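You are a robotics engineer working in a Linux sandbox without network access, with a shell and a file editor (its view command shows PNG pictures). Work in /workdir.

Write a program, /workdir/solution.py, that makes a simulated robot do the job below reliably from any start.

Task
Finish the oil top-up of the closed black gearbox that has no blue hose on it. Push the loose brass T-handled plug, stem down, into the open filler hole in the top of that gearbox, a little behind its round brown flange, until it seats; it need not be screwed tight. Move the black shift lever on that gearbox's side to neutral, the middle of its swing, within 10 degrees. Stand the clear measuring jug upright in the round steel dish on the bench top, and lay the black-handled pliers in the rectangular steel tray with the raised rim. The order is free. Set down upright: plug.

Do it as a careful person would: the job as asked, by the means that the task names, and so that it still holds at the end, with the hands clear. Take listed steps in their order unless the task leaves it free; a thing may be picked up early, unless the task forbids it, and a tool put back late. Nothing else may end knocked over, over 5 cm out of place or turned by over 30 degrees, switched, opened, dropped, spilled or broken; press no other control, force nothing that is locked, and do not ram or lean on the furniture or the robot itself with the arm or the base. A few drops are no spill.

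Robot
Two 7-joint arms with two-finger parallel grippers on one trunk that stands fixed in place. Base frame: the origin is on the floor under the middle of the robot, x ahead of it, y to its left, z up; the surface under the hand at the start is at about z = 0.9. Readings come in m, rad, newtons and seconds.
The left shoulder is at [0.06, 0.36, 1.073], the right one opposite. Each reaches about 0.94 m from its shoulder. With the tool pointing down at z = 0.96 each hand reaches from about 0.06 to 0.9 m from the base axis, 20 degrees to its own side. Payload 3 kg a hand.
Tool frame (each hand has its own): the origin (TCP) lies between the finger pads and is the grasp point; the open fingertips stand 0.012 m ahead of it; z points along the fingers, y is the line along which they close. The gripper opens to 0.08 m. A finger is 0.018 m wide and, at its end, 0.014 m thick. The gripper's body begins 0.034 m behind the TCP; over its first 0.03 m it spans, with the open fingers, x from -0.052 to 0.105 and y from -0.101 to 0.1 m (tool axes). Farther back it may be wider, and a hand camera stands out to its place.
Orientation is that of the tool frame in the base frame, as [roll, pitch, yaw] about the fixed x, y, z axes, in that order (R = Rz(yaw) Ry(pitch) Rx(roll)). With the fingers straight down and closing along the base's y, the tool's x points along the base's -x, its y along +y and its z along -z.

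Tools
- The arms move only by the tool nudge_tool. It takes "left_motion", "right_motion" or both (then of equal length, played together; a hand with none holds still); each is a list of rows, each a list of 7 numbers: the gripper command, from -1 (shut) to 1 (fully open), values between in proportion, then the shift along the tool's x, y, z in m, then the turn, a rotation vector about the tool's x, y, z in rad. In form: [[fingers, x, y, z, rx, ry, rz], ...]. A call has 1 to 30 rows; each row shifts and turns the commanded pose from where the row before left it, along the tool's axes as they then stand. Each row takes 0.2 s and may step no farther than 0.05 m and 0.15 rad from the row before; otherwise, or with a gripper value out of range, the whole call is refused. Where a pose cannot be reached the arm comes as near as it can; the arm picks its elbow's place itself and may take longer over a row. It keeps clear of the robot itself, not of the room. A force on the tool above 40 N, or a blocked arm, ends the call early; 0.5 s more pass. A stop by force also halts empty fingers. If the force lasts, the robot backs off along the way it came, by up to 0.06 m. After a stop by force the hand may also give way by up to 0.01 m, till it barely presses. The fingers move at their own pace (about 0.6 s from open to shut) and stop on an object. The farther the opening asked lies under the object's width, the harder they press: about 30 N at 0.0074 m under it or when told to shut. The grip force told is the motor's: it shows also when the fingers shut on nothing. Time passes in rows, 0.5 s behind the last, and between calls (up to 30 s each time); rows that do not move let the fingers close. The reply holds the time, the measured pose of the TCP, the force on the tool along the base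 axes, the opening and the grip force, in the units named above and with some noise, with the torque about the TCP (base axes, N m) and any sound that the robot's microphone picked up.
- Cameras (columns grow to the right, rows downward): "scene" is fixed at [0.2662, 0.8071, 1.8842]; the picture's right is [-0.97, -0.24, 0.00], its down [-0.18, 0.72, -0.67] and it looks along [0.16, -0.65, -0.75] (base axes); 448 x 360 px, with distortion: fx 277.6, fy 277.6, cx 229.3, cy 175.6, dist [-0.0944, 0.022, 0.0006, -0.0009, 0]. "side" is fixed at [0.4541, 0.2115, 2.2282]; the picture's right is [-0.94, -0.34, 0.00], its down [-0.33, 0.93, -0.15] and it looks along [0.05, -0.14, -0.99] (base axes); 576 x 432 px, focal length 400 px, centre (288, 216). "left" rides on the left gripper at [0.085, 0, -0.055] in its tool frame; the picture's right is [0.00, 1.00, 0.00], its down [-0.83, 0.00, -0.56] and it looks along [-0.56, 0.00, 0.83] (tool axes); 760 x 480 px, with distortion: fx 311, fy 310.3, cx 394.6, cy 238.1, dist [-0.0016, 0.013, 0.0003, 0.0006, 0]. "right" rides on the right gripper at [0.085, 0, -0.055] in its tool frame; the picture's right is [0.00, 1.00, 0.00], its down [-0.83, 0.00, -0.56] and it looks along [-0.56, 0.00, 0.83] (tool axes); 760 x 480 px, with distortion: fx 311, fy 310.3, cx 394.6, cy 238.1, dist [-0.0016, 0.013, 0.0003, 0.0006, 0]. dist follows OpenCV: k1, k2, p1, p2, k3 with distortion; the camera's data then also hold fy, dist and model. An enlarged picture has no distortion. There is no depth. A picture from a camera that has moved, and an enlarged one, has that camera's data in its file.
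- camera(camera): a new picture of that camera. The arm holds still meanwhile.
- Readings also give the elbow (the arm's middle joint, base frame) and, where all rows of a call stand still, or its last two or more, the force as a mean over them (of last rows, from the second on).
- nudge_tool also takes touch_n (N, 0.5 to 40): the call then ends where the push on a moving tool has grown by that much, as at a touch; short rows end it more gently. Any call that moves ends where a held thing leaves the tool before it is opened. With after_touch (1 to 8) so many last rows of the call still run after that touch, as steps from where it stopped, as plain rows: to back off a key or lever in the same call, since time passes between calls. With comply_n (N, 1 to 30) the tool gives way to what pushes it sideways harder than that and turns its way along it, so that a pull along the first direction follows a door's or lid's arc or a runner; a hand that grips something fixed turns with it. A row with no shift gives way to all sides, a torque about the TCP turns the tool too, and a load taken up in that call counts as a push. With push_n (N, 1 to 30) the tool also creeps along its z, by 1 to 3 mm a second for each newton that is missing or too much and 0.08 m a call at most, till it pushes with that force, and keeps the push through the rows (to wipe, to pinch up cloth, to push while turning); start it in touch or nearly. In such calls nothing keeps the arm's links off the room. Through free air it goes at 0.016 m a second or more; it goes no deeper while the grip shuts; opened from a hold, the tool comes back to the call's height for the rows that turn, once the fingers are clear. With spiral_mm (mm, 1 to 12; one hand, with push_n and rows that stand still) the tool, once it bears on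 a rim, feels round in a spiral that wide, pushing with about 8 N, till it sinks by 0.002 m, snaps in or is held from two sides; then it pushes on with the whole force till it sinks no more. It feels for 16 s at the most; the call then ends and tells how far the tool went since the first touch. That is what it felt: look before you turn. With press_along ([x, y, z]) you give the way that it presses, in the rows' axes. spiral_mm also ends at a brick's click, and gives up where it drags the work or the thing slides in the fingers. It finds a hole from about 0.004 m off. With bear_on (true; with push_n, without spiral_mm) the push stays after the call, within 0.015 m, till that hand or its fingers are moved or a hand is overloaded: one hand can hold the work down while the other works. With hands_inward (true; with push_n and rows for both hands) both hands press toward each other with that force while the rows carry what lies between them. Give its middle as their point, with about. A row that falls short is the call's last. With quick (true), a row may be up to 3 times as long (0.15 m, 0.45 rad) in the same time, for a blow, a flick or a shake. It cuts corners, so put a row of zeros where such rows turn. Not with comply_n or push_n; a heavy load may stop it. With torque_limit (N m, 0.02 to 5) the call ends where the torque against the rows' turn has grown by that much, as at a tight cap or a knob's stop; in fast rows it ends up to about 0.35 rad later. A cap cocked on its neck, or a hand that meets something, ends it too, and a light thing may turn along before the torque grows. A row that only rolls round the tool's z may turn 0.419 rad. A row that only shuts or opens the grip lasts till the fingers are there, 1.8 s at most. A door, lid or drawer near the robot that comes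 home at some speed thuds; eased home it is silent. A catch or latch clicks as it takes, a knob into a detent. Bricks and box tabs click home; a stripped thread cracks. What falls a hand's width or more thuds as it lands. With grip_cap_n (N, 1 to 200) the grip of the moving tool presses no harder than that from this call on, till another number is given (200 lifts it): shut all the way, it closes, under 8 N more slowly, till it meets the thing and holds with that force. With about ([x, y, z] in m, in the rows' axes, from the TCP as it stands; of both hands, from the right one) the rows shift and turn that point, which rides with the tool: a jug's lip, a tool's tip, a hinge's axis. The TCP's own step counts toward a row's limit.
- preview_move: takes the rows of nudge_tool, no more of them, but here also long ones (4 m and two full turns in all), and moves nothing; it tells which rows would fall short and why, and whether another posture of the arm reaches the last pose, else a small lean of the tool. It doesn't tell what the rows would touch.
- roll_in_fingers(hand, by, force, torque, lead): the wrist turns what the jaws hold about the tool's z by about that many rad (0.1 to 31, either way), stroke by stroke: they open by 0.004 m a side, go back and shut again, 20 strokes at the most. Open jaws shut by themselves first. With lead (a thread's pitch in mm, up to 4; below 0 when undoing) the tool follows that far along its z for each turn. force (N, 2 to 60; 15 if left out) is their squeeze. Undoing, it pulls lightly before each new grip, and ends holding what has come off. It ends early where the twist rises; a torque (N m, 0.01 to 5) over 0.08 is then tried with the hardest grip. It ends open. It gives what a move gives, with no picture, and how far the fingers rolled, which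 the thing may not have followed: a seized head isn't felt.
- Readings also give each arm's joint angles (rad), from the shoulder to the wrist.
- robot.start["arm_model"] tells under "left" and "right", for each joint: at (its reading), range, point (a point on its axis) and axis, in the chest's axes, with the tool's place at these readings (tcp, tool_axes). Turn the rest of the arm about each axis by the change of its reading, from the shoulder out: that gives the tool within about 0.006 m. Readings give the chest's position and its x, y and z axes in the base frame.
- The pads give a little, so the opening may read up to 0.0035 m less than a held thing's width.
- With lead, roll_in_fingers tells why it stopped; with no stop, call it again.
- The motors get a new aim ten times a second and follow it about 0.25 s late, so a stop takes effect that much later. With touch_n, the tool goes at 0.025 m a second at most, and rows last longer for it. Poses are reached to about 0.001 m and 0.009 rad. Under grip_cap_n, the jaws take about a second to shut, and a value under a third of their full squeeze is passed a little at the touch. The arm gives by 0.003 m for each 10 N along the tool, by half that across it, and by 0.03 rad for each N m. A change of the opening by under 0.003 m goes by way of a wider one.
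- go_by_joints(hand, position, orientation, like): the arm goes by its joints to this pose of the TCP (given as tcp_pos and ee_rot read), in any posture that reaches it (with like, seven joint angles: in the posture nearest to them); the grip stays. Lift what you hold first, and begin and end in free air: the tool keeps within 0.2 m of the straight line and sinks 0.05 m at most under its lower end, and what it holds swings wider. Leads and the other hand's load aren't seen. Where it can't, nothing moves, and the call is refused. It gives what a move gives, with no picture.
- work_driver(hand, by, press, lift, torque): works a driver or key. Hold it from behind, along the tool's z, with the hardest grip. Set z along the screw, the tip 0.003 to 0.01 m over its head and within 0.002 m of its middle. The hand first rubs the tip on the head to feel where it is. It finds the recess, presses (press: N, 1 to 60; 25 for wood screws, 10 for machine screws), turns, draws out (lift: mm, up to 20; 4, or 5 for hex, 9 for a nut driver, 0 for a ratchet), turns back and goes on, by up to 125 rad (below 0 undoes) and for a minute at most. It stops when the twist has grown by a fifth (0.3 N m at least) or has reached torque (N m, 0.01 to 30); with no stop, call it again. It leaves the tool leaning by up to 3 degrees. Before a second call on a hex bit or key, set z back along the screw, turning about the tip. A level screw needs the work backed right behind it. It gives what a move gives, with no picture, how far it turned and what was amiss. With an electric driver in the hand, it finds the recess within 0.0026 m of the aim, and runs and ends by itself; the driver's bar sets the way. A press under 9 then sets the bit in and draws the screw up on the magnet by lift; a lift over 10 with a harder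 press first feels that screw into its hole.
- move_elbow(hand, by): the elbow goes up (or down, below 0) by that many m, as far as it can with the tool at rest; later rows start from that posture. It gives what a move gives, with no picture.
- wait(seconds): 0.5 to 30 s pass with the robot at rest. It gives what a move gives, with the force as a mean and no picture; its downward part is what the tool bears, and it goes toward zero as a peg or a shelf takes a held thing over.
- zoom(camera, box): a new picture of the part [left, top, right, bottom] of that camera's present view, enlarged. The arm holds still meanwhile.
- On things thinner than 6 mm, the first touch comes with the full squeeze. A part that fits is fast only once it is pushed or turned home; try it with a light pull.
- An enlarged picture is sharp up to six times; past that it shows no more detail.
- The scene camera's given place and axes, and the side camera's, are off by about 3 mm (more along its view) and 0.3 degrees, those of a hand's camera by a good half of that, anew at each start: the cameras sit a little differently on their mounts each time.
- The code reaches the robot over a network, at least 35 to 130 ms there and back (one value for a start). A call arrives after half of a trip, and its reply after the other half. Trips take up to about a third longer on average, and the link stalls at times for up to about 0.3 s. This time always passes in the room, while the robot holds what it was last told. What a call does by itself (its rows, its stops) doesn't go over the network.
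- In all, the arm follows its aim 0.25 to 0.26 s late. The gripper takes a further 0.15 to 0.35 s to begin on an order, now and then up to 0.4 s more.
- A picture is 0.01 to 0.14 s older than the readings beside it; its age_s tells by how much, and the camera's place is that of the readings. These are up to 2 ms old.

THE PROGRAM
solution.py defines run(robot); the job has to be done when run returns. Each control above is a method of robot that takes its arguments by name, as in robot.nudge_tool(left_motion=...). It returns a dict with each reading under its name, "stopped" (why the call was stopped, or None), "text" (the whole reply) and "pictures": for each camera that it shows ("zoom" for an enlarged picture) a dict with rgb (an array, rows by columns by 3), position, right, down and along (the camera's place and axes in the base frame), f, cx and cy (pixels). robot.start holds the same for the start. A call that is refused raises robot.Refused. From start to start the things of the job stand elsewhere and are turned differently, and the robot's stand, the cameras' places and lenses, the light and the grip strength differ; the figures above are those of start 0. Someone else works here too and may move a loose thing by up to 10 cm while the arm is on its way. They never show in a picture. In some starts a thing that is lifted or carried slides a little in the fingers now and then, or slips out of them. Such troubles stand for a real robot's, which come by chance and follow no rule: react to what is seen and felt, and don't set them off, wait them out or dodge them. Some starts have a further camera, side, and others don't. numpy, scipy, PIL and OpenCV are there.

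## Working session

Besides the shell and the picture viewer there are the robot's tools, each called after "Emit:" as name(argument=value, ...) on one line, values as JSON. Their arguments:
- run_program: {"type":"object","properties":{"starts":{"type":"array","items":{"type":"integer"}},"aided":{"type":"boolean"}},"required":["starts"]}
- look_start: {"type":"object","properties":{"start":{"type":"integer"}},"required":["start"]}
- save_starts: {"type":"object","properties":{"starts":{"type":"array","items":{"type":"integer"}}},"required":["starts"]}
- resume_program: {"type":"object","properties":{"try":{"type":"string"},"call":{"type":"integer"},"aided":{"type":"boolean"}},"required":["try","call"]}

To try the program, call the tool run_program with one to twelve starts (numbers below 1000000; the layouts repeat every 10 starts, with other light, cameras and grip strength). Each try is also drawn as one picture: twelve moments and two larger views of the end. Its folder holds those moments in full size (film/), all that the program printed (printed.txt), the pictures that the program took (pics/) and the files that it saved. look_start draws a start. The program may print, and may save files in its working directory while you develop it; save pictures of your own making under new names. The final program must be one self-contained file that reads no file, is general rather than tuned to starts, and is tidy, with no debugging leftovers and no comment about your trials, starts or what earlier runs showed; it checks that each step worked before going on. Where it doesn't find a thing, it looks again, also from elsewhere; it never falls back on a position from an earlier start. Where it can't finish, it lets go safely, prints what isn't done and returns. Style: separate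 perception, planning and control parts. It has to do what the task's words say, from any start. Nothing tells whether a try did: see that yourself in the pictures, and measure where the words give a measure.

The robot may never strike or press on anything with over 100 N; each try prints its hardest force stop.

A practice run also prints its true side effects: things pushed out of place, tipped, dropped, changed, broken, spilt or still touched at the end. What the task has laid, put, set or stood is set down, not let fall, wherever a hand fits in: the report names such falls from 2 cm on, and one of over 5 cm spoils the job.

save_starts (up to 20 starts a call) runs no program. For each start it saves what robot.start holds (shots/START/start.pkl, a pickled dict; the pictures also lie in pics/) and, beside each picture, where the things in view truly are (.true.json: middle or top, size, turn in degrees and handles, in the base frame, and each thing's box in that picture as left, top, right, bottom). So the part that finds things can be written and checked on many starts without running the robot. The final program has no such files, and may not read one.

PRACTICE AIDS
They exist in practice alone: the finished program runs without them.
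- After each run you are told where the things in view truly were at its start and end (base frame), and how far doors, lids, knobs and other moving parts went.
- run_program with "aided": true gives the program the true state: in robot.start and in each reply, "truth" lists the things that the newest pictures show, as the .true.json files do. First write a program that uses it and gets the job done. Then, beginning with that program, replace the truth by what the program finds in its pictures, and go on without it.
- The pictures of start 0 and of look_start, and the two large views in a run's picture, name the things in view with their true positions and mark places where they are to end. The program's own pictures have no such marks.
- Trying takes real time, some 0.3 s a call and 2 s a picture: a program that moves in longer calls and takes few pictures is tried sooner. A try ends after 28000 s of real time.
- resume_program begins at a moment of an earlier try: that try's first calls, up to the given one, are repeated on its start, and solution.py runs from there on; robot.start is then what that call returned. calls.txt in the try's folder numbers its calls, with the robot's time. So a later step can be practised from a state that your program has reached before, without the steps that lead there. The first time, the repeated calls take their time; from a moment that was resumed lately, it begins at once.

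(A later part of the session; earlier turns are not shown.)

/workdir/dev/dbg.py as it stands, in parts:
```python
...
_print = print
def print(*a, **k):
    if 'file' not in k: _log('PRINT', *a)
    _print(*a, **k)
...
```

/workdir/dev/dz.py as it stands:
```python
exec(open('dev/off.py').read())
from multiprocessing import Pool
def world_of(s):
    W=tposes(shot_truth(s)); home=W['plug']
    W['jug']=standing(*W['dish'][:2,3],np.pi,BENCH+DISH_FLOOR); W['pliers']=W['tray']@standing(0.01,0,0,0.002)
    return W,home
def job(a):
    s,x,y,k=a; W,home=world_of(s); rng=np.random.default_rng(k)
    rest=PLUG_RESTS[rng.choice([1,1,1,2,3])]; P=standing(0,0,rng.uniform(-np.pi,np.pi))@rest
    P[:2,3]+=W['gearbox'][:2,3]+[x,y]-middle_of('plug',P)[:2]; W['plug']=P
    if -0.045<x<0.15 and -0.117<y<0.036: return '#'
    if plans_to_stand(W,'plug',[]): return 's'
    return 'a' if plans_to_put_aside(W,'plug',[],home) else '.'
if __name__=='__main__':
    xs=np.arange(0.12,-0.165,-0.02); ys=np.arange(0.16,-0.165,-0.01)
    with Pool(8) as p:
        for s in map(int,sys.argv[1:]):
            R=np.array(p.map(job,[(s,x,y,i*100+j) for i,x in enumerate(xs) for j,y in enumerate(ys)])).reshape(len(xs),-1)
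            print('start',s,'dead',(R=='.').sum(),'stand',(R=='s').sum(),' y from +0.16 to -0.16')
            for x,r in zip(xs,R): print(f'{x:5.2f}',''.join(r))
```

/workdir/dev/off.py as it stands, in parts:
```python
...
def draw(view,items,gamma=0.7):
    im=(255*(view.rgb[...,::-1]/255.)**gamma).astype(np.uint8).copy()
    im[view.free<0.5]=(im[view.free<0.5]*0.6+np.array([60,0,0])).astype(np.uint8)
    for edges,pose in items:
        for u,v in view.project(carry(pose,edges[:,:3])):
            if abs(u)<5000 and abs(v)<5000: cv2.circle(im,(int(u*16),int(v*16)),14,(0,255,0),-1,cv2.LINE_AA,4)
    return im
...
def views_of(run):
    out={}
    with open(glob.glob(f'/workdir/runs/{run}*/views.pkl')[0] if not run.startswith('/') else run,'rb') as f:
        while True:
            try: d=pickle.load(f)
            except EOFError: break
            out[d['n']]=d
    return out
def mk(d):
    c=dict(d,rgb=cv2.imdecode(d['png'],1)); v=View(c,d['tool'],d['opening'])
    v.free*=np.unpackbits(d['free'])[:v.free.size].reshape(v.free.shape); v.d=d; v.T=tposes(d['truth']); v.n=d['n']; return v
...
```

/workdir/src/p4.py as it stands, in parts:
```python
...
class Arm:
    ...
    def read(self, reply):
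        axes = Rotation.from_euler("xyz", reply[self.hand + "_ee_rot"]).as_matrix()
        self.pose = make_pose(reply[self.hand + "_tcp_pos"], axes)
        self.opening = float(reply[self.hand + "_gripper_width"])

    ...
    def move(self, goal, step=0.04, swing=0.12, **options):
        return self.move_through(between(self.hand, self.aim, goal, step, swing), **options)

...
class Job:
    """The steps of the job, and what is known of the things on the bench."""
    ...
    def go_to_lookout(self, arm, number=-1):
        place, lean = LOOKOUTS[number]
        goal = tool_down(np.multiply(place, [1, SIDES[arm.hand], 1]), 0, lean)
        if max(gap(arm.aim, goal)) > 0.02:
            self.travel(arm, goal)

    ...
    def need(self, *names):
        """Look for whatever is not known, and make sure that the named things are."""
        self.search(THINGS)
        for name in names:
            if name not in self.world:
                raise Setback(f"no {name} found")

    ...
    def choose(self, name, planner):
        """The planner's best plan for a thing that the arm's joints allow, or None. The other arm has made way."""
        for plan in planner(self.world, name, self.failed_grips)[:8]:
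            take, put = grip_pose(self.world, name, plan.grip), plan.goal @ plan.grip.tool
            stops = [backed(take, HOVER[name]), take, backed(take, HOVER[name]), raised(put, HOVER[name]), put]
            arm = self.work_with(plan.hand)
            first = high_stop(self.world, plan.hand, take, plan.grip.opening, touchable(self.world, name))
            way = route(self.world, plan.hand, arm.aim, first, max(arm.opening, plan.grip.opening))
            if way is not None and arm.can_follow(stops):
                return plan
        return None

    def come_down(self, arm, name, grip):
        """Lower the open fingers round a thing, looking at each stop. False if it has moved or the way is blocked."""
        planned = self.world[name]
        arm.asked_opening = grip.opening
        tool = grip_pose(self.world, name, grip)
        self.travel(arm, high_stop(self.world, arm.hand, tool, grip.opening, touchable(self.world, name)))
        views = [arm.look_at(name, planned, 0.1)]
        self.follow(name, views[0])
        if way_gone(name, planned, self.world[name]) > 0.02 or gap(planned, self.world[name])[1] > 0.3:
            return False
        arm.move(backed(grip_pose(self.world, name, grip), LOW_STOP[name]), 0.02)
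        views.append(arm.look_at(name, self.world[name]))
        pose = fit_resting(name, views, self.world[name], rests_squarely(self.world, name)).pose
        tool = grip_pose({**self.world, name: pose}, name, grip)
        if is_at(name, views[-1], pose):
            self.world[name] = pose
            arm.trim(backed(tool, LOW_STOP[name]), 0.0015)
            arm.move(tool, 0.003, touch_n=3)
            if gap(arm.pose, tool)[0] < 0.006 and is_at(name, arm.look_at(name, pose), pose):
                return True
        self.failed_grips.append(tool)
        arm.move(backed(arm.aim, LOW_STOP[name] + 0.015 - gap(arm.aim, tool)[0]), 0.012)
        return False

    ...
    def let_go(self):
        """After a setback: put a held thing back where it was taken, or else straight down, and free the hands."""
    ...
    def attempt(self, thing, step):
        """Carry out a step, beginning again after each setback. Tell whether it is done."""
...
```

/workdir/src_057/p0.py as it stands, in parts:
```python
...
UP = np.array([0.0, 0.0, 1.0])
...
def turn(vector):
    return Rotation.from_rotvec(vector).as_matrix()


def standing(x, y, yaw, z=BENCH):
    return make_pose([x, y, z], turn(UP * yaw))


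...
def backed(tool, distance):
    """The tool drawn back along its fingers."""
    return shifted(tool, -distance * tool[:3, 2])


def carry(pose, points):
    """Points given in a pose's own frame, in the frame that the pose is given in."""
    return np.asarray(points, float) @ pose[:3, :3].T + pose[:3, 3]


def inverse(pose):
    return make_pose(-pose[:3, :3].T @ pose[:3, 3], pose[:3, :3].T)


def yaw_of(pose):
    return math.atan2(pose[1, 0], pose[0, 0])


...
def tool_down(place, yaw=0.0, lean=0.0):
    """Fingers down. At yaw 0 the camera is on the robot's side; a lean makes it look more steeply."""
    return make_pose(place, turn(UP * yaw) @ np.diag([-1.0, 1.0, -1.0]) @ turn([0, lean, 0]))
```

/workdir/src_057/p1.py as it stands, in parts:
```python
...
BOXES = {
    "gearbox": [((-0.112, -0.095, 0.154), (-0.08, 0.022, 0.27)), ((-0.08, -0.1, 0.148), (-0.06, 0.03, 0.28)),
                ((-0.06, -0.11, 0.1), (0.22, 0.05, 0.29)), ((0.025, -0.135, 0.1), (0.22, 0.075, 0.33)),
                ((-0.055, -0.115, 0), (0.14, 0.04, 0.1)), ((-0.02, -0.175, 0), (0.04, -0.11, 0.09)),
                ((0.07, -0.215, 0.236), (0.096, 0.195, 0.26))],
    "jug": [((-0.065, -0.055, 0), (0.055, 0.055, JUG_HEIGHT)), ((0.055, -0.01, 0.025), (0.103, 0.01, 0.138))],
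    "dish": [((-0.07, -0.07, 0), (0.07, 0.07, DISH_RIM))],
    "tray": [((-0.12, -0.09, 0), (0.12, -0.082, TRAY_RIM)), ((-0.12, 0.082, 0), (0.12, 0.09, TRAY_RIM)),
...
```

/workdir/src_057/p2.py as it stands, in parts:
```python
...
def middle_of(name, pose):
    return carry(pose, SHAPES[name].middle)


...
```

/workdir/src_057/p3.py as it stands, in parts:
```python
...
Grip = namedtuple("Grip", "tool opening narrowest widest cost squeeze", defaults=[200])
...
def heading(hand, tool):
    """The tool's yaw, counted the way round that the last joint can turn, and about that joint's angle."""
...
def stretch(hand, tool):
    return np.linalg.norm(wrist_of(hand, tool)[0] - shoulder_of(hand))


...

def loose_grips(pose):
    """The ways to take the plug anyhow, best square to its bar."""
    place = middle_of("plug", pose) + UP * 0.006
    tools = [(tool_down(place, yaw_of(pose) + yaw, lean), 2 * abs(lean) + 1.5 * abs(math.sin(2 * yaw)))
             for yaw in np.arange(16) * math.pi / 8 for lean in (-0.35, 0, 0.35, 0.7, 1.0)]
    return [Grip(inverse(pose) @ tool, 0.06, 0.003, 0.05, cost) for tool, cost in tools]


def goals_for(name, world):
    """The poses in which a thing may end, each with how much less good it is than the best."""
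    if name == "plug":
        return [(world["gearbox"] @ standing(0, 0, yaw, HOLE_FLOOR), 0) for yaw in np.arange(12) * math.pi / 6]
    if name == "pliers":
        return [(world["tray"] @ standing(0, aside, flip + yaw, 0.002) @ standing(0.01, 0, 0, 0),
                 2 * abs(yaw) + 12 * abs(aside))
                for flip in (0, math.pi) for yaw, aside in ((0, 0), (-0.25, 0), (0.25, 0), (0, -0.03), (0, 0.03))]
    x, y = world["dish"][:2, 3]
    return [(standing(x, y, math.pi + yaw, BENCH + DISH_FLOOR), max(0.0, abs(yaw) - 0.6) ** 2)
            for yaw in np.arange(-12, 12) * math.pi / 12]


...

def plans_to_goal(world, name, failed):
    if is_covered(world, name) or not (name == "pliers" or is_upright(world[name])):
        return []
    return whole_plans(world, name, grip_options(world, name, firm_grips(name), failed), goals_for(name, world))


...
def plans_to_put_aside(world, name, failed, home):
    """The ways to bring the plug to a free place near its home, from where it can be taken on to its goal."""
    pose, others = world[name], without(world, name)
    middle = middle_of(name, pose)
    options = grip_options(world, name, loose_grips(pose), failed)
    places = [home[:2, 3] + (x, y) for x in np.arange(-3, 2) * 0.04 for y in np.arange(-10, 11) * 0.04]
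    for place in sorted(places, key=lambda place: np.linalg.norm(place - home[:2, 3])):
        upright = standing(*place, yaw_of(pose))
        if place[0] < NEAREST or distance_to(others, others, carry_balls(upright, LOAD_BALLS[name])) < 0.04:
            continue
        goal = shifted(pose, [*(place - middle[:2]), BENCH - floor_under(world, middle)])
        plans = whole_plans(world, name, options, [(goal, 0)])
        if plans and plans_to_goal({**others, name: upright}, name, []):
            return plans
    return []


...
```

```bash
cd /workdir && cp -r src src_058 && python - <<'E'
import re
p='/workdir/src/p1.py'; s=open(p).read()
old=s[s.index('    "gearbox": [((-0.112'):s.index('    "jug": [((-0.065')]
new='''    "gearbox": [((-0.112, -0.095, 0.154), (-0.08, 0.022, 0.27)), ((-0.08, -0.1, 0.148), (-0.06, 0.03, 0.28)),
                ((-0.06, -0.11, 0.135), (0.22, 0.047, 0.29)), ((0.025, -0.135, 0.15), (0.22, 0.075, 0.33)),
                ((-0.042, -0.113, 0), (0.14, 0.03, 0.135)), ((-0.02, -0.175, 0), (0.04, -0.11, 0.09)),
                ((0.025, -0.135, 0.09), (0.22, 0, 0.15)), ((0.09, 0, 0.09), (0.22, 0.075, 0.15)),
                ((0.07, -0.215, 0.236), (0.096, 0.195, 0.26))],
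'''
open(p,'w').write(s.replace(old,new))
p='/workdir/src/p3.py'; s=open(p).read()
old=s[s.index('def loose_grips'):s.index('def goals_for')]
new='''def loose_grips(pose):
    """The ways to take the plug anyhow, best square to its bar and by its middle."""
    place = middle_of("plug", pose) + UP * 0.006
    slants = [(-0.45, -0.007), (-0.45, 0), (-0.25, 0), (0, 0), (0.35, 0), (0.7, 0), (0.85, 0), (0.85, 0.007)]
    return [Grip(inverse(pose) @ tool_down(place + turn(UP * yaw) @ [aside, 0, 0], yaw, lean), 0.06, 0.003, 0.05,
                 2 * abs(lean) + 300 * abs(aside) + 1.5 * abs(math.sin(2 * (yaw - yaw_of(pose)))))
            for yaw in np.arange(16) * math.pi / 8 for lean, aside in slants]


'''
open(p,'w').write(s.replace(old,new))
E
python - <<'E'
exec(open('/workdir/dev/off.py').read())
for l in(-0.45,0.85): T=tool_down([0,0,0],0,l); print(l,'hand at',carry(T,[0,0,-0.1]),'cam',carry(T,[0.085,0,-0.055]))
E
time OMP_NUM_THREADS=1 python dev/dz.py 5
```

```text
-0.45 hand at [-0.0435  0.      0.09  ] cam [-0.1005  0.      0.0126]
0.85 hand at [0.0751 0.     0.066 ] cam [-0.0148  0.      0.1002]
start 5 dead 105 stand 50  y from +0.16 to -0.16
 0.12 aaaaaa.......###############.....
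 0.10 aaaaaa.......###############.....
 0.08 aaaaaaaa.....###############.....
 0.06 aaaaaaaaa....###############.....
 0.04 aaaaaaaaaa...###############.....
 0.02 aaaaaaaaaaa..###############.....
-0.00 ssaasaaaaaa..###############.....
-0.02 sssaasaasaa..###############.....
-0.04 saaaasaaaaa..###############...aa
-0.06 saaaaaasaaaaa................aaaa
-0.08 saasassaaaaaaaa............aaaaaa
-0.10 ssssaasaasaaaaaaaaaaaaaaaaaasasaa
-0.12 aaaaasaaasaaaaaaaaaaaaaaaaaaaaaas
-0.14 ssssaaasaaaasaaaaaaaaaaaaaaaaassa
-0.16 sasaasaaaaaaassassaaasasasassasss
real	0m39.549s
user	1m17.712s
sys	0m0.124s
```

```bash
cd /workdir && sed -n 1085,1135p runs/058_start178/log.txt | cut -c1-260
```

```text
[462 694.8]    mv r 6  [ 0.418  -0.4628  1.33  ] w 0.0799 j7 -0.12  
[464 698.9]    mv l 17  [0.3062 0.4031 1.3319] w 0.0601 j7 -0.848  
[465 701.1]    mv l 8  [0.3056 0.4031 1.025 ] w 0.0601 j7 -1.269  
[466 701.1] sight 1 [0.79, 0.66, 0.56, 0.56] plug (0.3164,0.3544,0.9090) y-164 t73 err[ 12.4 -10.6  24. ] -1 0.4s
[466 701.1]   fit [466] 0.78 plug (0.3163,0.3546,0.9090) y-164 t73 err[ 12.3 -10.4  24. ] -1
[466 701.1]   fit [466] 0.82 plug (0.3165,0.3490,0.9034) y-163 t73 err[ 12.5 -16.   18.4] 0
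[466 701.1]   fit [466] 0.79 plug (0.3166,0.3548,0.9090) y-163 t73 err[ 12.6 -10.2  24. ] -0
[466 701.1]   fit [466] 0.84 plug (0.3162,0.3447,0.8990) y-162 t73 err[ 12.2 -20.3  14. ] 1
[466 701.1]   fit [466] 0.84 plug (0.3163,0.3447,0.8988) y-159 t74 err[ 12.3 -20.3  13.8] 4
[466 701.1]   fit [466] 0.83 plug (0.3157,0.3460,0.8992) y-176 t66 err[ 11.7 -19.   14.2] -13
[466 701.1]   fit [466] 0.79 plug (0.3168,0.3548,0.9093) y-150 t77 err[ 12.8 -10.2  24.3] 13
[467 703.5]    mv l 4  [0.3059 0.3785 0.9546] w 0.0601 j7 -1.246  
[468 703.5]   fit [466, 468] 0.74 plug (0.3159,0.3538,0.9090) y-166 t73 err[ 11.9 -11.2  24. ] -3
[468 703.5]   fit [466, 468] 0.74 plug (0.3162,0.3528,0.9077) y-164 t73 err[ 12.2 -12.2  22.7] -1
[468 703.5]   fit [466, 468] 0.74 plug (0.3162,0.3528,0.9076) y-164 t73 err[ 12.2 -12.2  22.6] -1
[468 703.5]   fit [466, 468] 0.73 plug (0.3168,0.3529,0.9080) y-150 t77 err[ 12.8 -12.1  23. ] 13
[468 703.5]   fit [466, 468] 0.70 plug (0.3167,0.3574,0.9146) y-136 t85 err[12.7 -7.6 29.6] 27
[468 703.5]   fit [468] 0.70 plug (0.3147,0.3482,0.9090) y-170 t73 err[ 10.7 -16.8  24. ] -7
[468 703.5]   fit [468] 0.79 plug (0.3165,0.3339,0.8993) y-156 t73 err[ 12.5 -31.1  14.3] 7
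[469 705.1]    mv l 1  [0.3077 0.3787 0.9525] w 0.0601 j7 -1.248  
[470 707.5]    mv l 12 {'touch_n': 3} [0.3061 0.3714 0.9321] w 0.0601 j7 -1.23  ["left hand out of reach, approached as far as the arm can: row 9 (row 9: the arm would meet the robot's body; short by 0.003 m and 0.0 rad)"]
[471 708.9]    mv l 4  [0.3071 0.3838 0.9658] w 0.0601 j7 -1.251  
[471 708.9] plans_to_goal plug 0 [] 0.0s
[471 708.9] plans_to_stand plug 0 [] 0.0s
[471 708.9] plans_to_put_aside plug 16 [('r', 10.01, 196), ('r', 10.14, 16), ('r', 10.23, 16), ('r', 10.27, 173)] 0.1s
[472 710.2]    mv l 3  [0.3107 0.4135 1.0524] w 0.0601 j7 -1.26  
[473 712.2]    mv l 7  [0.3086 0.4153 1.3288] w 0.0601 j7 -1.154  
[474 716.2]    mv l 17  [0.419  0.4615 1.3291] w 0.0601 j7 -0.019  
[475 716.2] preview right hand would fall short: row 5, 6, 7 (row 5: the arm would meet the other arm; short by 0.036 m and 0.14 rad; another posture of the arm reaches the last pose)
[475 716.2] PRINT plug: no way to take the plug
[476 730.7]    mv l 6  [0.3086 0.2703 1.3696] w 0.0601 j7 0.424  
[477 731.7]    mv l 1 {'grip_cap_n': 200} [0.3086 0.27   1.3696] w 0.0799 j7 0.422  
[478 734.3]    mv r 6  [ 0.3084 -0.272   1.3696] w 0.0799 j7 0.281  
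[480 734.3] sight 2 [0.36, 0.33, 0.33, 0.29] plug (0.3138,0.3538,0.9090) y-165 t73 err[  9.8 -11.2  24. ] -2 0.9s
[480 734.3] sight 2 [] plug 0.0s
[481 734.3] sight 1 [0.93, 0.77, 0.68, 0.56] plug (0.3135,0.3545,0.9090) y-164 t73 err[  9.5 -10.5  24. ] -1 0.4s
[481 734.3]   fit [481] 0.91 plug (0.3134,0.3542,0.9090) y-164 t73 err[  9.4 -10.8  24. ] -1
[481 734.3]   fit [481] 0.92 plug (0.3142,0.3552,0.9048) y-164 t73 err[10.2 -9.8 19.8] -1
[481 734.3]   fit [481] 0.92 plug (0.3135,0.3543,0.9090) y-164 t73 err[  9.5 -10.7  24. ] -1
[481 734.3]   fit [481] 0.92 plug (0.3139,0.3548,0.9071) y-164 t73 err[  9.9 -10.2  22.1] -1
[481 734.3]   fit [481] 0.92 plug (0.3140,0.3551,0.9062) y-166 t72 err[10.  -9.9 21.2] -3
[481 734.3]   fit [481] 0.91 plug (0.3135,0.3540,0.9125) y-166 t72 err[  9.5 -11.   27.5] -3
[481 734.3]   fit [481] 0.88 plug (0.3124,0.3524,0.9212) y-167 t72 err[  8.4 -12.6  36.2] -4
[481 734.3] plans_to_goal plug 0 [] 0.0s
[481 734.3] plans_to_stand plug 0 [] 0.0s
[481 734.3] plans_to_put_aside plug 16 [('r', 10.18, 196), ('r', 10.31, 16), ('r', 10.4, 16), ('r', 10.4, 173)] 0.1s
[482 738.3]    mv l 6  [0.4185 0.4607 1.331 ] w 0.0799 j7 -0.017  
[483 738.3] preview right hand would fall short: row 5, 6, 7 (row 5: the arm would meet the other arm; short by 0.044 m and 0.209 rad; another posture of the arm reaches the last pose)
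[483 738.3] PRINT plug: no way to take the plug
[484 749.8]    mv l 6  [0.3089 0.2716 1.3693] w 0.0799 j7 0.415  
[486 749.8] sight 2 [0.36, 0.34, 0.33, 0.29] plug (0.3130,0.3534,0.9090) y-165 t73 err[  9.  -11.6  24. ] -2 0.9s
```

```bash
cd /workdir && python - <<'E'
p='/workdir/src/p3.py'; s=open(p).read()
old=s[s.index('def loose_grips'):s.index('def goals_for')]
new='''def loose_grips(pose, gearbox):
    """The ways to take the plug anyhow, best square to its bar and by its middle. Slanted ones fit by the gearbox."""
    place = middle_of("plug", pose) + UP * 0.006
    slants = [(-0.45, -0.007), (-0.45, 0), (-0.25, 0), (0, 0), (0.35, 0), (0.7, 0), (0.85, 0), (0.85, 0.007)]
    return [Grip(inverse(pose) @ tool_down(place + turn(UP * yaw) @ [aside, 0, 0], yaw, lean), 0.06, 0.003, 0.05,
                 2 * abs(lean) + 300 * abs(aside) + 1.5 * abs(math.sin(2 * (yaw - yaw_of(pose)))))
            for yaw in yaw_of(gearbox) + np.arange(16) * math.pi / 8 for lean, aside in slants]


'''
s=s.replace(old,new).replace('loose_grips(pose), failed)','loose_grips(pose, world["gearbox"]), failed)')
open(p,'w').write(s)
E
cat > dev/nz.py <<'E'
exec(open('dev/off.py').read())
V=views_of('058_start178'); d=V[466]; W=dict(d['world']); home=standing(0.39,0.2,0)
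print({k:np.round(v[:3,3],3).tolist() for k,v in W.items()}, np.degrees(yaw_of(W['tray'])))
t=time.time(); P=plans_to_put_aside(W,'plug',[],home); print(time.time()-t,len(P))
for p in P:
    T=W['plug']@p.grip.tool
    print(p.hand,round(p.cost,2),'yaw',round(np.degrees(heading(p.hand,T)[0])),'j7',round(heading(p.hand,T)[1],2),'hand dir',np.round(-T[:3,2],2),'stretch',round(stretch(p.hand,T),3),np.round(p.goal[:2,3],2))
cv2.imwrite('v/a.png',np.hstack([draw(mk(V[n]),[],0.6) for n in (466,479)]))
E
python dev/nz.py; sed -n 1072,1084p runs/058_start178/log.txt | cut -c1-200
```

```text
{'gearbox': [0.567, 0.096, 0.9], 'jug': [0.332, -0.187, 0.9], 'dish': [0.622, -0.226, 0.9], 'tray': [0.318, 0.469, 0.9], 'pliers': [0.509, 0.428, 0.9], 'plug': [0.313, 0.354, 0.909]} 172.0
0.20528292655944824 23
left 6.76 yaw -180 j7 -3.17 hand dir [ 0.25 -0.    0.97] stretch 0.22 [0.4  0.19]
right 7.27 yaw 180 j7 -1.89 hand dir [ 0. -0.  1.] stretch 0.68 [0.4  0.19]
right 7.37 yaw 0 j7 1.25 hand dir [ 0. -0.  1.] stretch 0.68 [0.4  0.19]
right 7.54 yaw 180 j7 -1.89 hand dir [-0.34 -0.    0.94] stretch 0.659 [0.4  0.19]
right 7.57 yaw 0 j7 1.25 hand dir [-0.25 -0.    0.97] stretch 0.665 [0.4  0.19]
right 7.61 yaw 23 j7 0.86 hand dir [-0.23 -0.09  0.97] stretch 0.647 [0.4  0.19]
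right 7.91 yaw 202 j7 -2.29 hand dir [-0.32 -0.13  0.94] stretch 0.635 [0.4  0.19]
right 7.94 yaw 180 j7 -1.89 hand dir [-0.64  0.    0.76] stretch 0.647 [0.4  0.19]
right 8.05 yaw 157 j7 -1.5 hand dir [ 0. -0.  1.] stretch 0.68 [0.4  0.19]
right 8.37 yaw 202 j7 -2.29 hand dir [-0.6  -0.25  0.76] stretch 0.604 [0.4  0.19]
right 8.52 yaw -23 j7 1.64 hand dir [ 0. -0.  1.] stretch 0.68 [0.4  0.19]
right 8.59 yaw 157 j7 -1.5 hand dir [-0.32  0.13  0.94] stretch 0.688 [0.4  0.19]
right 8.92 yaw 23 j7 0.86 hand dir [ 0. -0.  1.] stretch 0.68 [0.4  0.19]
right 9.02 yaw -23 j7 1.64 hand dir [-0.23  0.09  0.97] stretch 0.685 [0.4  0.19]
right 9.11 yaw 180 j7 -1.89 hand dir [-0.75  0.    0.66] stretch 0.644 [0.4  0.19]
right 9.27 yaw 23 j7 0.86 hand dir [-0.4  -0.17  0.9 ] stretch 0.625 [0.4  0.19]
right 9.28 yaw 202 j7 -2.29 hand dir [ 0. -0.  1.] stretch 0.68 [0.4  0.19]
right 9.33 yaw 202 j7 -2.29 hand dir [-0.69 -0.29  0.66] stretch 0.595 [0.4  0.19]
right 9.48 yaw 0 j7 1.25 hand dir [-0.43 -0.    0.9 ] stretch 0.655 [0.4  0.19]
left 9.6 yaw 22 j7 0.37 hand dir [0.6  0.25 0.76] stretch 0.307 [0.4  0.19]
right 11.12 yaw 180 j7 -1.88 hand dir [-0.75  0.    0.66] stretch 0.643 [0.4  0.19]
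right 11.64 yaw 0 j7 1.26 hand dir [-0.43 -0.    0.9 ] stretch 0.654 [0.4  0.19]
right 11.86 yaw 90 j7 -0.33 hand dir [-0.   -0.43  0.9 ] stretch 0.594 [0.4  0.19]
[459 686.8] sight 2 [] plug 0.0s
[460 686.8] sight 1 [0.91, 0.77, 0.68, 0.56] plug (0.3136,0.3543,0.9090) y-164 t73 err[  9.6 -10.7  24. ] -1 0.4s
[460 686.8]   fit [460] 0.91 plug (0.3135,0.3542,0.9090) y-164 t73 err[  9.5 -10.8  24. ] -1
[460 686.8]   fit [460] 0.92 plug (0.3141,0.3552,0.9048) y-164 t73 err[10.1 -9.8 19.8] -1
[460 686.8]   fit [460] 0.91 plug (0.3135,0.3543,0.9090) y-164 t73 err[  9.5 -10.7  24. ] -1
[460 686.8]   fit [460] 0.92 plug (0.3140,0.3551,0.9051) y-164 t73 err[10.  -9.9 20.1] -1
[460 686.8]   fit [460] 0.93 plug (0.3145,0.3556,0.9036) y-165 t72 err[10.5 -9.4 18.6] -2
[460 686.8]   fit [460] 0.92 plug (0.3139,0.3550,0.9078) y-166 t72 err[  9.9 -10.   22.8] -3
[460 686.8]   fit [460] 0.87 plug (0.3120,0.3516,0.9255) y-167 t72 err[  8.  -13.4  40.5] -4
[460 686.8] plans_to_goal plug 0 [] 0.0s
[460 686.8] plans_to_stand plug 0 [] 0.0s
[460 686.8] plans_to_put_aside plug 15 [('r', 7.18, 195), ('l', 7.22, -96), ('r', 7.32, 15), ('r', 7.38, 15)] 0.1s
[461 691.1]    mv l 6  [0.4197 0.4586 1.3322] w 0.08 j7 0.19  Traceback (most recent call last):
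  File "/workdir/dev/nz.py", line 8, in <module>
    cv2.imwrite('v/a.png',np.hstack([draw(mk(V[n]),[],0.6) for n in (466,479)]))
                          ~~~~~~~~~^^^^^^^^^^^^^^^^^^^^^^^^^^^^^^^^^^^^^^^^^^^^
    return _nx.concatenate(arrs, 1, dtype=dtype, casting=casting)
           ~~~~~~~~~~~~~~~^^^^^^^^^^^^^^^^^^^^^^^^^^^^^^^^^^^^^^^
ValueError: all the input array dimensions except for the concatenation axis must match exactly, but along dimension 0, the array at index 0 has size 479 and the array at index 1 has size 480
```

View /workdir/v/a.png

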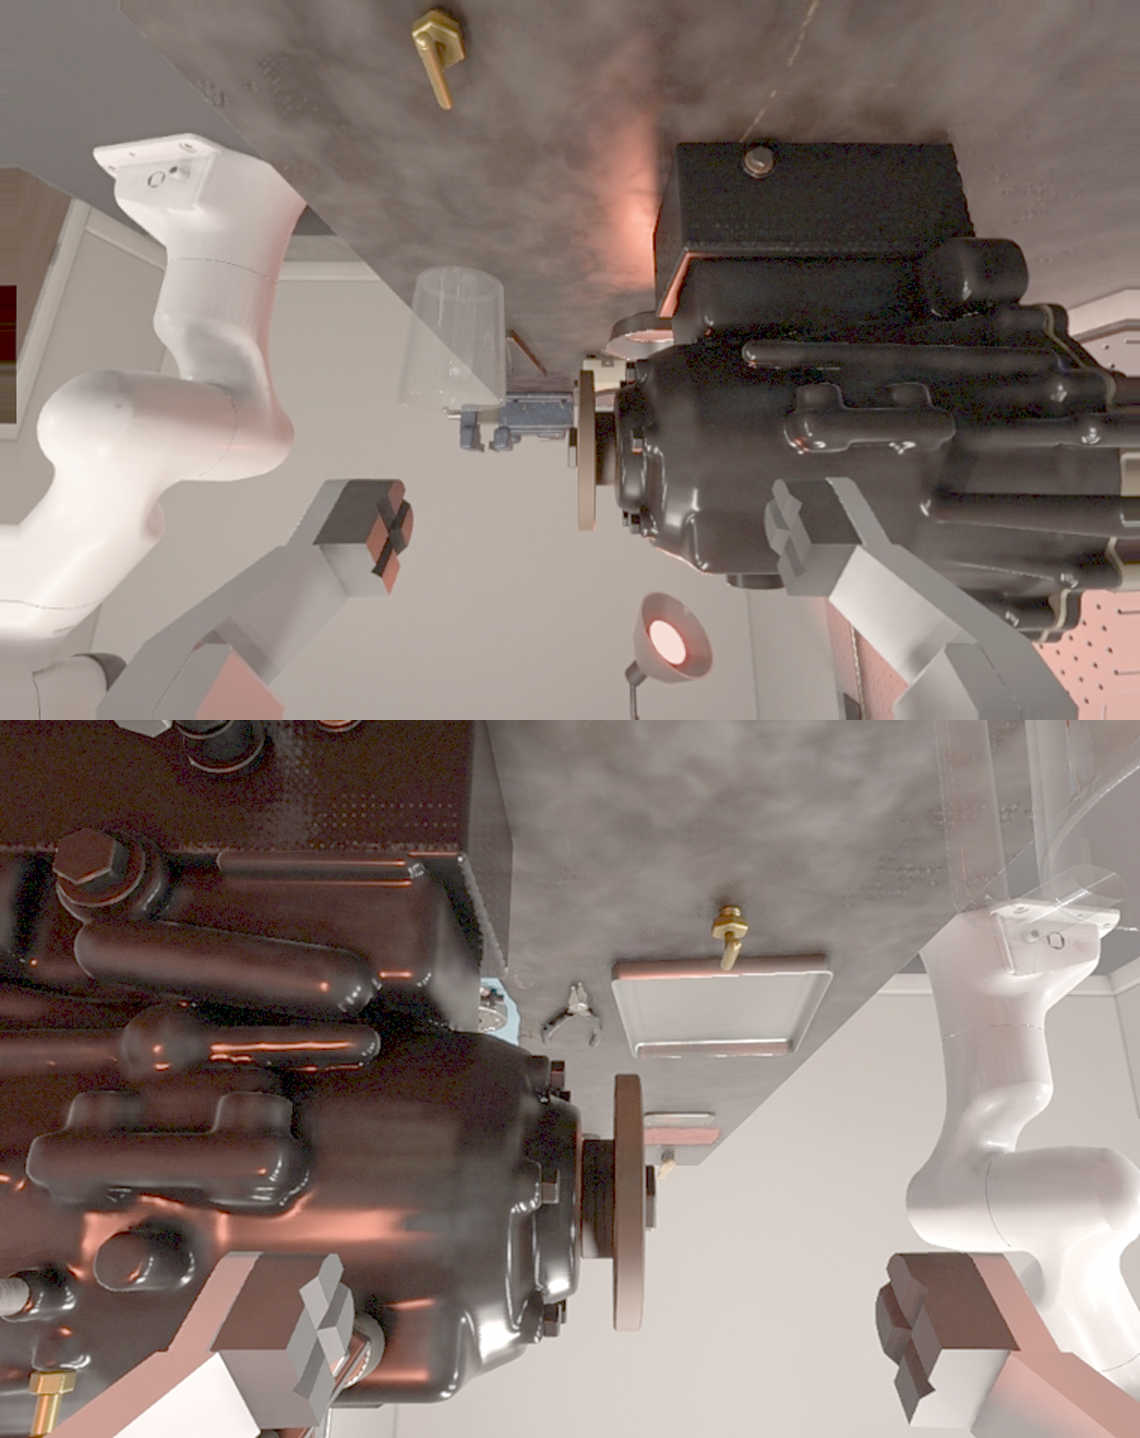

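```bash
cd /workdir && python - <<'E'
p='/workdir/src/p3.py'; s=open(p).read()
s=s.replace('''def plans_to_goal(world, name, failed):''','''def shortlist(plans, count=6):
    """The first few plans of each hand, in their order."""
    return [plan for rank, plan in enumerate(plans) if sum(other.hand == plan.hand for other in plans[:rank]) < count]


def plans_to_goal(world, name, failed):''',1)
open(p,'w').write(s)
p='/workdir/src/p4.py'; s=open(p).read()
s=s.replace("for plan in planner(self.world, name, self.failed_grips)[:8]:","for plan in shortlist(planner(self.world, name, self.failed_grips)):")
s=s.replace('''            arm.move(tool, 0.003, touch_n=3)
''','''            if not arm.move(backed(tool, 0.005), 0.003, touch_n=3):
                arm.move(tool, 0.001, touch_n=3)
''')
open(p,'w').write(s)
E
cat > dev/only_plug.py <<'E'
def _run(robot):
    job = Job(robot); job.let_go(); job.need('gearbox')
    job.homes['plug'] = job.world['gearbox'] @ standing(-0.177, 0.104, 0, 0)
    _print('done', job.attempt('plug', job.seat_plug))
    for arm in job.arms.values(): job.go_to_lookout(arm)
E
./build.sh dev/only_plug.py; sed -n 116,120p runs/058_start175/calls.txt | cut -c1-150; sed -n 296,300p runs/058_start167/calls.txt | cut -c1-150;  sed -n 455,459p runs/058_start178/calls.txt | cut -c1-150
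```

```text
116 182.2 s camera
117 182.3 s camera
118 182.4 s camera
119 182.5 s camera
120 182.6 s camera
296 510.6 s camera
297 510.7 s camera
298 510.9 s camera
299 511.0 s camera
300 511.3 s camera
455 686.9 s camera
456 687.0 s camera
457 687.1 s camera
458 687.2 s camera
459 687.3 s camera
```

Emit:
resume_program(try="058_start175", call=118, aided=true)

```text
start 175: the program ran to its end; ended at 343 s after 127 calls; force stops 1, the hardest at 40 N; side effects: none; picture: runs/059_start175/film.png
truly, at the start (base frame, m): oil filler plug middle [0.44, 0.2, 0.918], turned -90.0 degrees; bolted gearbox middle [0.686, 0.08, 1.065], turned 90.0 degrees; bolted shift lever middle [0.615, -0.018, 1.171], turned to 31.9 degrees (shut -32.0, open 32.0); measuring jug middle [0.44, -0.122, 0.972], turned 98.0 degrees; parts dish top [0.665, -0.194, 0.914], turned -163.0 degrees; circlip pliers middle [0.572, 0.419, 0.905], turned -90.0 degrees; drying tray top [0.41, 0.505, 0.901], turned 96.0 degrees; bolted output coupling middle [0.52, 0.06, 1.112], turned to 0.0 degrees (shut 0.0, open 360.0)
truly, at the end (base frame, m): oil filler plug middle [0.617, 0.096, 1.208], turned -89.0 degrees; bolted gearbox middle [0.686, 0.08, 1.065], turned 90.0 degrees; bolted shift lever middle [0.615, -0.018, 1.171], turned to 32.0 degrees (shut -32.0, open 32.0); measuring jug middle [0.44, -0.122, 0.972], turned 98.0 degrees; parts dish top [0.665, -0.194, 0.914], turned -163.0 degrees; circlip pliers middle [0.572, 0.419, 0.905], turned -90.0 degrees; drying tray top [0.41, 0.505, 0.901], turned 96.0 degrees; outer mounting bolt middle [0.7, 0.283, 1.149], turned to 0.0 degrees (shut 0.0, open 9474.0); bolt shank middle [0.7, 0.256, 1.149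], slid to 0.0 (shut 0.0, open 0.042); gauge needle middle [0.68, -0.51, 1.032], turned to 26.9 degrees (shut 0.0, open 270.0); heater dial middle [0.505, -0.568, 0.936], turned to 0.0 degrees (shut 0.0, open 90.0); steel tongs middle [0.415, -0.436, 0.908], turned -90.0 degrees; drying tray middle [0.41, 0.505, 0.909], turned 96.0 degrees; pliers handle middle [0.542, 0.437, 0.906], turned to -0.0 degrees (shut 0.0, open 14.0)
truly, parts that move: bolted shift lever turns from -32 (shut) to 32 (open) degrees: 31.9 at the start, 31.9 to 32 on the way, 32 at the end; bolted output coupling turns from 0 (shut) to 360 (open) degrees: 0 at the start, 0 to 0 on the way, 0 at the end; heater dial turns from 0 (shut) to 90 (open) degrees: 0 at the start, 0 to 0 on the way, 0 at the end; bolt shank slides from 0 (shut) to 42 (open) mm: 0 at the start, 0 to 0 on the way, 0 at the end; pliers handle turns from 0 (shut) to 14 (open) degrees: -0 at the start, -0 to -0 on the way, -0 at the end; outer mounting bolt turns from 0 (shut) to 9474 (open) degrees: 0 at the start, 0 to 0 on the way, 0 at the end; bolt shank slides from 0 (shut) to 63 (open) mm: 0 at the start, 0 to 0 on the way, 0 at the end; inner mounting bolt turns from 0 (shut) to 14283 (open) degrees: 0 at the start, 0 to 0 on the way, 0 at the end
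done True
```

Emit:
resume_program(try="058_start167", call=298, aided=true)

```text
start 167: the program ran to its end; ended at 713 s after 142 calls; force stops 1, the hardest at 40 N; side effects: none; picture: runs/060_start167/film.png
truly, at the start (base frame, m): oil filler plug middle [0.44, 0.0, 0.918], turned -90.0 degrees; bolted gearbox middle [0.686, -0.12, 1.065], turned 90.0 degrees; bolted shift lever middle [0.615, -0.217, 1.171], turned to 31.9 degrees (shut -32.0, open 32.0); measuring jug middle [0.444, -0.181, 0.972], turned -77.0 degrees; parts dish top [0.651, -0.411, 0.914], turned 127.0 degrees; circlip pliers middle [0.571, 0.219, 0.905], turned -90.0 degrees; drying tray top [0.383, 0.43, 0.901], turned 116.0 degrees; bolted output coupling middle [0.52, -0.14, 1.112], turned to 0.0 degrees (shut 0.0, open 360.0); outer mounting bolt middle [0.7, 0.083, 1.149], turned to 0.0 degrees (shut 0.0, open 9474.0); bolt shank middle [0.7, 0.057, 1.149], slid to 0.0 (shut 0.0, open 0.042)
truly, at the end (base frame, m): oil filler plug middle [0.617, -0.104, 1.208], turned -59.0 degrees; bolted gearbox middle [0.686, -0.12, 1.065], turned 90.0 degrees; bolted shift lever middle [0.615, -0.217, 1.171], turned to 32.0 degrees (shut -32.0, open 32.0); measuring jug middle [0.445, -0.184, 0.972], turned -77.0 degrees; parts dish top [0.651, -0.411, 0.914], turned 127.0 degrees; circlip pliers middle [0.571, 0.219, 0.905], turned -90.0 degrees; drying tray top [0.383, 0.43, 0.901], turned 116.0 degrees; inner mounting bolt middle [0.7, -0.307, 1.148], turned to 0.0 degrees (shut 0.0, open 14283.0); bolt shank middle [0.7, -0.27, 1.148], slid to 0.0 (shut 0.0, open 0.063); bolted output coupling middle [0.52, -0.14, 1.112], turned to 0.0 degrees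 (shut 0.0, open 360.0); drying tray middle [0.383, 0.43, 0.909], turned 116.0 degrees
truly, parts that move: bolted shift lever turns from -32 (shut) to 32 (open) degrees: 31.9 at the start, 31.9 to 32 on the way, 32 at the end; bolted output coupling turns from 0 (shut) to 360 (open) degrees: 0 at the start, 0 to 0 on the way, 0 at the end; outer mounting bolt turns from 0 (shut) to 9474 (open) degrees: 0 at the start, 0 to 0 on the way, 0 at the end; bolt shank slides from 0 (shut) to 42 (open) mm: 0 at the start, 0 to 0 on the way, 0 at the end; pliers handle turns from 0 (shut) to 14 (open) degrees: -0 at the start, -0 to -0 on the way, -0 at the end; bolt shank slides from 0 (shut) to 63 (open) mm: 0 at the start, 0 to 0 on the way, 0 at the end; inner mounting bolt turns from 0 (shut) to 14283 (open) degrees: 0 at the start, 0 to 0 on the way, 0 at the end; spanners drawer slides from 0 (shut) to 400 (open) mm: 0 at the start, 0 to 0 on the way, 0 at the end
done True
```

Emit:
resume_program(try="058_start178", call=457, aided=true)

```text
start 178: the program ran to its end; ended at 920 s after 160 calls; force stops 0; side effects: drying tray was pushed out of place; picture: runs/061_start178/film.png
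truly, at the start (base frame, m): oil filler plug middle [0.39, 0.2, 0.918], turned -90.0 degrees; bolted gearbox middle [0.636, 0.08, 1.065], turned 90.0 degrees; bolted shift lever middle [0.565, -0.018, 1.171], turned to 31.9 degrees (shut -32.0, open 32.0); measuring jug middle [0.318, -0.184, 0.972], turned 169.0 degrees; parts dish top [0.622, -0.226, 0.914], turned 16.0 degrees; circlip pliers middle [0.522, 0.419, 0.905], turned -90.0 degrees; drying tray top [0.318, 0.469, 0.901], turned 172.0 degrees; bolt shank middle [0.65, -0.07, 1.148], slid to 0.0 (shut 0.0, open 0.063); inner mounting bolt middle [0.65, -0.107, 1.148], turned to 0.0 degrees (shut 0.0, open 14283.0); bolted output coupling middle [0.47, 0.06, 1.112], turned to 0.0 degrees (shut 0.0, open 360.0); bolt shank middle [0.65, 0.257, 1.149], slid to 0.0 (shut 0.0, open 0.042); outer mounting bolt middle [0.65, 0.283, 1.149], turned to 0.0 degrees (shut 0.0, open 9474.0); clutch spring middle [0.812, 0.347, 1.189], turned -82.0 degrees; clutch spring middle [0.815, 0.325, 1.165], turned -82.0 degrees; bolted input shaft middle [0.796, 0.06, 1.112], turned to 0.0 degrees (shut 0.0, open 360.0); clutch spring middle [0.817, 0.315, 1.142], turned -82.0 degrees
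truly, at the end (base frame, m): oil filler plug middle [0.567, 0.096, 1.208], turned -179.0 degrees; bolted gearbox middle [0.636, 0.08, 1.065], turned 90.0 degrees; bolted shift lever middle [0.565, -0.018, 1.171], turned to 32.0 degrees (shut -32.0, open 32.0); measuring jug middle [0.318, -0.184, 0.972], turned 169.0 degrees; parts dish top [0.622, -0.226, 0.914], turned 16.0 degrees; circlip pliers middle [0.521, 0.42, 0.905], turned -91.0 degrees; drying tray top [0.344, 0.281, 0.901], turned -151.0 degrees; outer mounting bolt middle [0.65, 0.283, 1.149], turned to 0.0 degrees (shut 0.0, open 9474.0); bolt shank middle [0.65, 0.257, 1.149], slid to 0.0 (shut 0.0, open 0.042); gauge needle middle [0.63, -0.51, 1.032], turned to 26.9 degrees (shut 0.0, open 270.0); heater dial middle [0.455, -0.568, 0.936], turned to 0.0 degrees (shut 0.0, open 90.0); steel tongs middle [0.365, -0.436, 0.908], turned -90.0 degrees; pliers handle middle [0.492, 0.439, 0.906], turned to -0.0 degrees (shut 0.0, open 14.0)
truly, parts that move: bolted shift lever turns from -32 (shut) to 32 (open) degrees: 31.9 at the start, 31.9 to 32 on the way, 32 at the end; bolt shank slides from 0 (shut) to 63 (open) mm: 0 at the start, 0 to 0 on the way, 0 at the end; inner mounting bolt turns from 0 (shut) to 14283 (open) degrees: 0 at the start, 0 to 0 on the way, 0 at the end; bolted output coupling turns from 0 (shut) to 360 (open) degrees: 0 at the start, 0 to 0 on the way, -0 at the end; bolt shank slides from 0 (shut) to 42 (open) mm: 0 at the start, 0 to 0 on the way, 0 at the end; outer mounting bolt turns from 0 (shut) to 9474 (open) degrees: 0 at the start, 0 to 0 on the way, 0 at the end; bolted input shaft turns from 0 (shut) to 360 (open) degrees: 0 at the start, 0 to 0 on the way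, 0 at the end; gauge needle turns from 0 (shut) to 270 (open) degrees: 26.9 at the start, 26.9 to 26.9 on the way, 26.9 at the end
plug: the fingers did not close on the plug
done True
```

```bash
cd /workdir && grep -v "  fit \|sight" runs/061_start178/log.txt | cut -c1-210 | head -60; echo; grep -B6 -A3 "40 N" runs/059_start175/log.txt runs/060_start167/log.txt | grep -v "  fit" | cut -c1-250
```

```text
[ 12 710.9]    mv l 5  [0.4706 0.2007 1.3704] w 0.0802 j7 0.471  
[ 13 712.5]    mv r 5  [ 0.4689 -0.1998  1.3699] w 0.0799 j7 0.344  
[ 16 712.5] plans_to_goal plug 0 [] 0.0s
[ 16 712.5] plans_to_stand plug 0 [] 0.0s
[ 16 712.5] plans_to_put_aside plug 17 [('l', 7.28, -179), ('r', 7.81, 180), ('r', 7.89, 90), ('r', 7.91, 0)] 0.2s
[ 17 716.7]    mv r 7  [ 0.4189 -0.4596  1.3297] w 0.0799 j7 -0.145  
[ 19 722.7]    mv l 26  [0.3535 0.3671 1.37  ] w 0.06 j7 -2.166  
[ 20 724.9]    mv l 7  [0.352  0.3671 1.1142] w 0.06 j7 -2.147  
[ 21 726.0]    mv l 3  [0.3311 0.3669 1.0269] w 0.06 j7 -2.232  
[ 23 728.4]    mv l 4  [0.3163 0.3662 0.954 ] w 0.06 j7 -2.246  
[ 25 730.0]    mv l 1  [0.3169 0.3651 0.9541] w 0.06 j7 -2.251  
[ 26 732.6]    mv l 10 {'touch_n': 3} [0.3088 0.3639 0.9246] w 0.06 j7 -2.251  
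[ 27 734.2]    mv l 5 {'touch_n': 3} [0.3076 0.3638 0.9202] w 0.06 j7 -2.251  
[ 29 740.0]    mv l 1 {'grip_cap_n': 200} [0.3078 0.364  0.9193] w 0.0268 j7 -2.255  
[ 30 741.6]    mv l 5  [0.3217 0.364  0.9769] w 0.0275 j7 -2.246  
[ 31 742.4]    mv l 1  [0.3214 0.3639 0.9785] w 0.0276 j7 -2.246  
[ 32 744.8]    mv l 9  [0.3835 0.1994 0.9792] w 0.0276 j7 -1.963  
[ 33 747.4]    mv l 10 {'touch_n': 3} [0.3836 0.1989 0.9318] w 0.0273 j7 -1.957  
[ 34 749.4]    mv l 13 {'touch_n': 3} [0.3839 0.1986 0.9228] w 0.0268 j7 -1.95 STOP touch 
[ 35 750.6]    mv l 1 {'grip_cap_n': 200} [0.3837 0.1996 0.9233] w 0.06 j7 -1.955  
[ 36 751.8]    mv l 3  [0.3931 0.199  0.9575] w 0.06 j7 -1.977  
[ 37 752.6]    mv l 1  [0.3976 0.2007 0.9767] w 0.06 j7 -1.984  
[ 38 752.6] plans_to_goal plug 0 [] 0.0s
[ 38 752.6] plans_to_stand plug 0 [] 0.0s
[ 38 752.6] plans_to_put_aside plug 107 [('l', 2.09, -44), ('l', 2.71, -66), ('l', 2.84, -44), ('l', 3.03, -21)] 0.4s
[ 40 755.1]    mv l 2  [0.3473 0.1997 1.0313] w 0.06 j7 -1.92  
[ 41 760.0]    mv l 21  [0.3739 0.2005 1.0307] w 0.06 j7 0.134  
[ 43 762.4]    mv l 4  [0.375  0.2018 0.9561] w 0.06 j7 0.042  
[ 45 764.1]    mv l 1  [0.3758 0.1996 0.9546] w 0.06 j7 0.009  
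[ 46 766.9]    mv l 11 {'touch_n': 3} [0.3751 0.199  0.9303] w 0.06 j7 0.003 STOP touch 
[ 47 768.3]    mv l 4  [0.3759 0.1996 0.9698] w 0.06 j7 -0.002  
[ 47 768.3] plans_to_goal plug 0 [] 0.0s
[ 47 768.3] plans_to_stand plug 0 [] 0.0s
[ 47 768.3] plans_to_put_aside plug 107 [('l', 5.34, -66), ('l', 5.8, -66), ('l', 6.1, 23), ('l', 6.22, -21)] 0.4s
[ 49 769.8]    mv l 2  [0.3754 0.2001 1.0295] w 0.06 j7 -0.003  
[ 50 770.8]    mv l 2  [0.3763 0.2004 1.0295] w 0.06 j7 -0.237  
[ 52 773.2]    mv l 4  [0.3763 0.201  0.9543] w 0.06 j7 -0.14  
[ 54 774.9]    mv l 1  [0.3755 0.2005 0.9554] w 0.06 j7 -0.115  
[ 55 777.5]    mv l 10 {'touch_n': 3} [0.3751 0.2007 0.9302] w 0.06 j7 -0.12 STOP touch 
[ 56 778.9]    mv l 4  [0.3749 0.2004 0.9705] w 0.06 j7 -0.127  
[ 56 778.9] plans_to_goal plug 0 [] 0.0s
[ 56 778.9] plans_to_stand plug 0 [] 0.0s
[ 56 778.9] plans_to_put_aside plug 107 [('l', 8.94, -44), ('l', 9.08, -21), ('l', 9.08, -66), ('l', 9.3, -111)] 0.4s
[ 58 780.5]    mv l 2  [0.375  0.201  1.0276] w 0.06 j7 -0.129  
[ 59 782.0]    mv l 5  [0.3569 0.2204 1.0268] w 0.06 j7 0.11  
[ 61 784.4]    mv l 4  [0.3679 0.2057 0.9541] w 0.06 j7 0.147  
[ 63 786.1]    mv l 1  [0.3688 0.2061 0.9535] w 0.06 j7 0.117  
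[ 64 788.9]    mv l 11 {'touch_n': 3} [0.3737 0.2008 0.9243] w 0.0602 j7 0.133  
[ 65 790.5]    mv l 5 {'touch_n': 3} [0.374  0.1997 0.9197] w 0.06 j7 0.133  
[ 67 792.3]    mv l 5  [0.3653 0.2088 0.9685] w 0.06 j7 0.11  
[ 67 792.3] plans_to_goal plug 0 [] 0.0s
[ 67 792.3] plans_to_stand plug 0 [] 0.0s
[ 67 792.3] plans_to_put_aside plug 107 [('l', 11.95, -66), ('l', 12.15, -21), ('l', 12.26, 23), ('l', 12.32, -89)] 0.4s
[ 69 794.1]    mv l 2  [0.3652 0.2085 1.0268] w 0.06 j7 0.093  
[ 70 795.3]    mv l 3  [0.3625 0.2244 1.0264] w 0.06 j7 -0.286  
[ 72 797.7]    mv l 4  [0.3742 0.2055 0.9539] w 0.06 j7 -0.295  
[ 74 799.6]    mv l 2  [0.3734 0.2083 0.9692] w 0.06 j7 -0.307  
[ 74 799.6] plans_to_goal plug 0 [] 0.0s
[ 74 799.6] plans_to_stand plug 0 [] 0.0s
[ 74 799.6] plans_to_put_aside plug 107 [('l', 15.11, 23), ('l', 15.23, -21), ('l', 15.26, -89), ('l', 15.32, 0)] 0.4s

runs/059_start175/log.txt-[ 73 279.2]    mv l 1  [0.4556 0.1924 0.9454] w 0.0596 j7 0.284  
runs/059_start175/log.txt-[ 74 282.0]    mv l 11 {'touch_n': 3} [0.4623 0.1925 0.9162] w 0.0596 j7 0.4  
runs/059_start175/log.txt:[ 75 283.5]    mv l 6 {'touch_n': 3} [0.4636 0.1916 0.9142] w 0.0596 j7 0.419 STOP stopped in row 5 (left hand): the force on the tool passed its limit at 40 N (the readings are from after the  
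runs/059_start175/log.txt-[ 77 286.1]    mv l 1 {'grip_cap_n': 4} [0.4634 0.1916 0.9141] w 0.043 j7 0.419  
```

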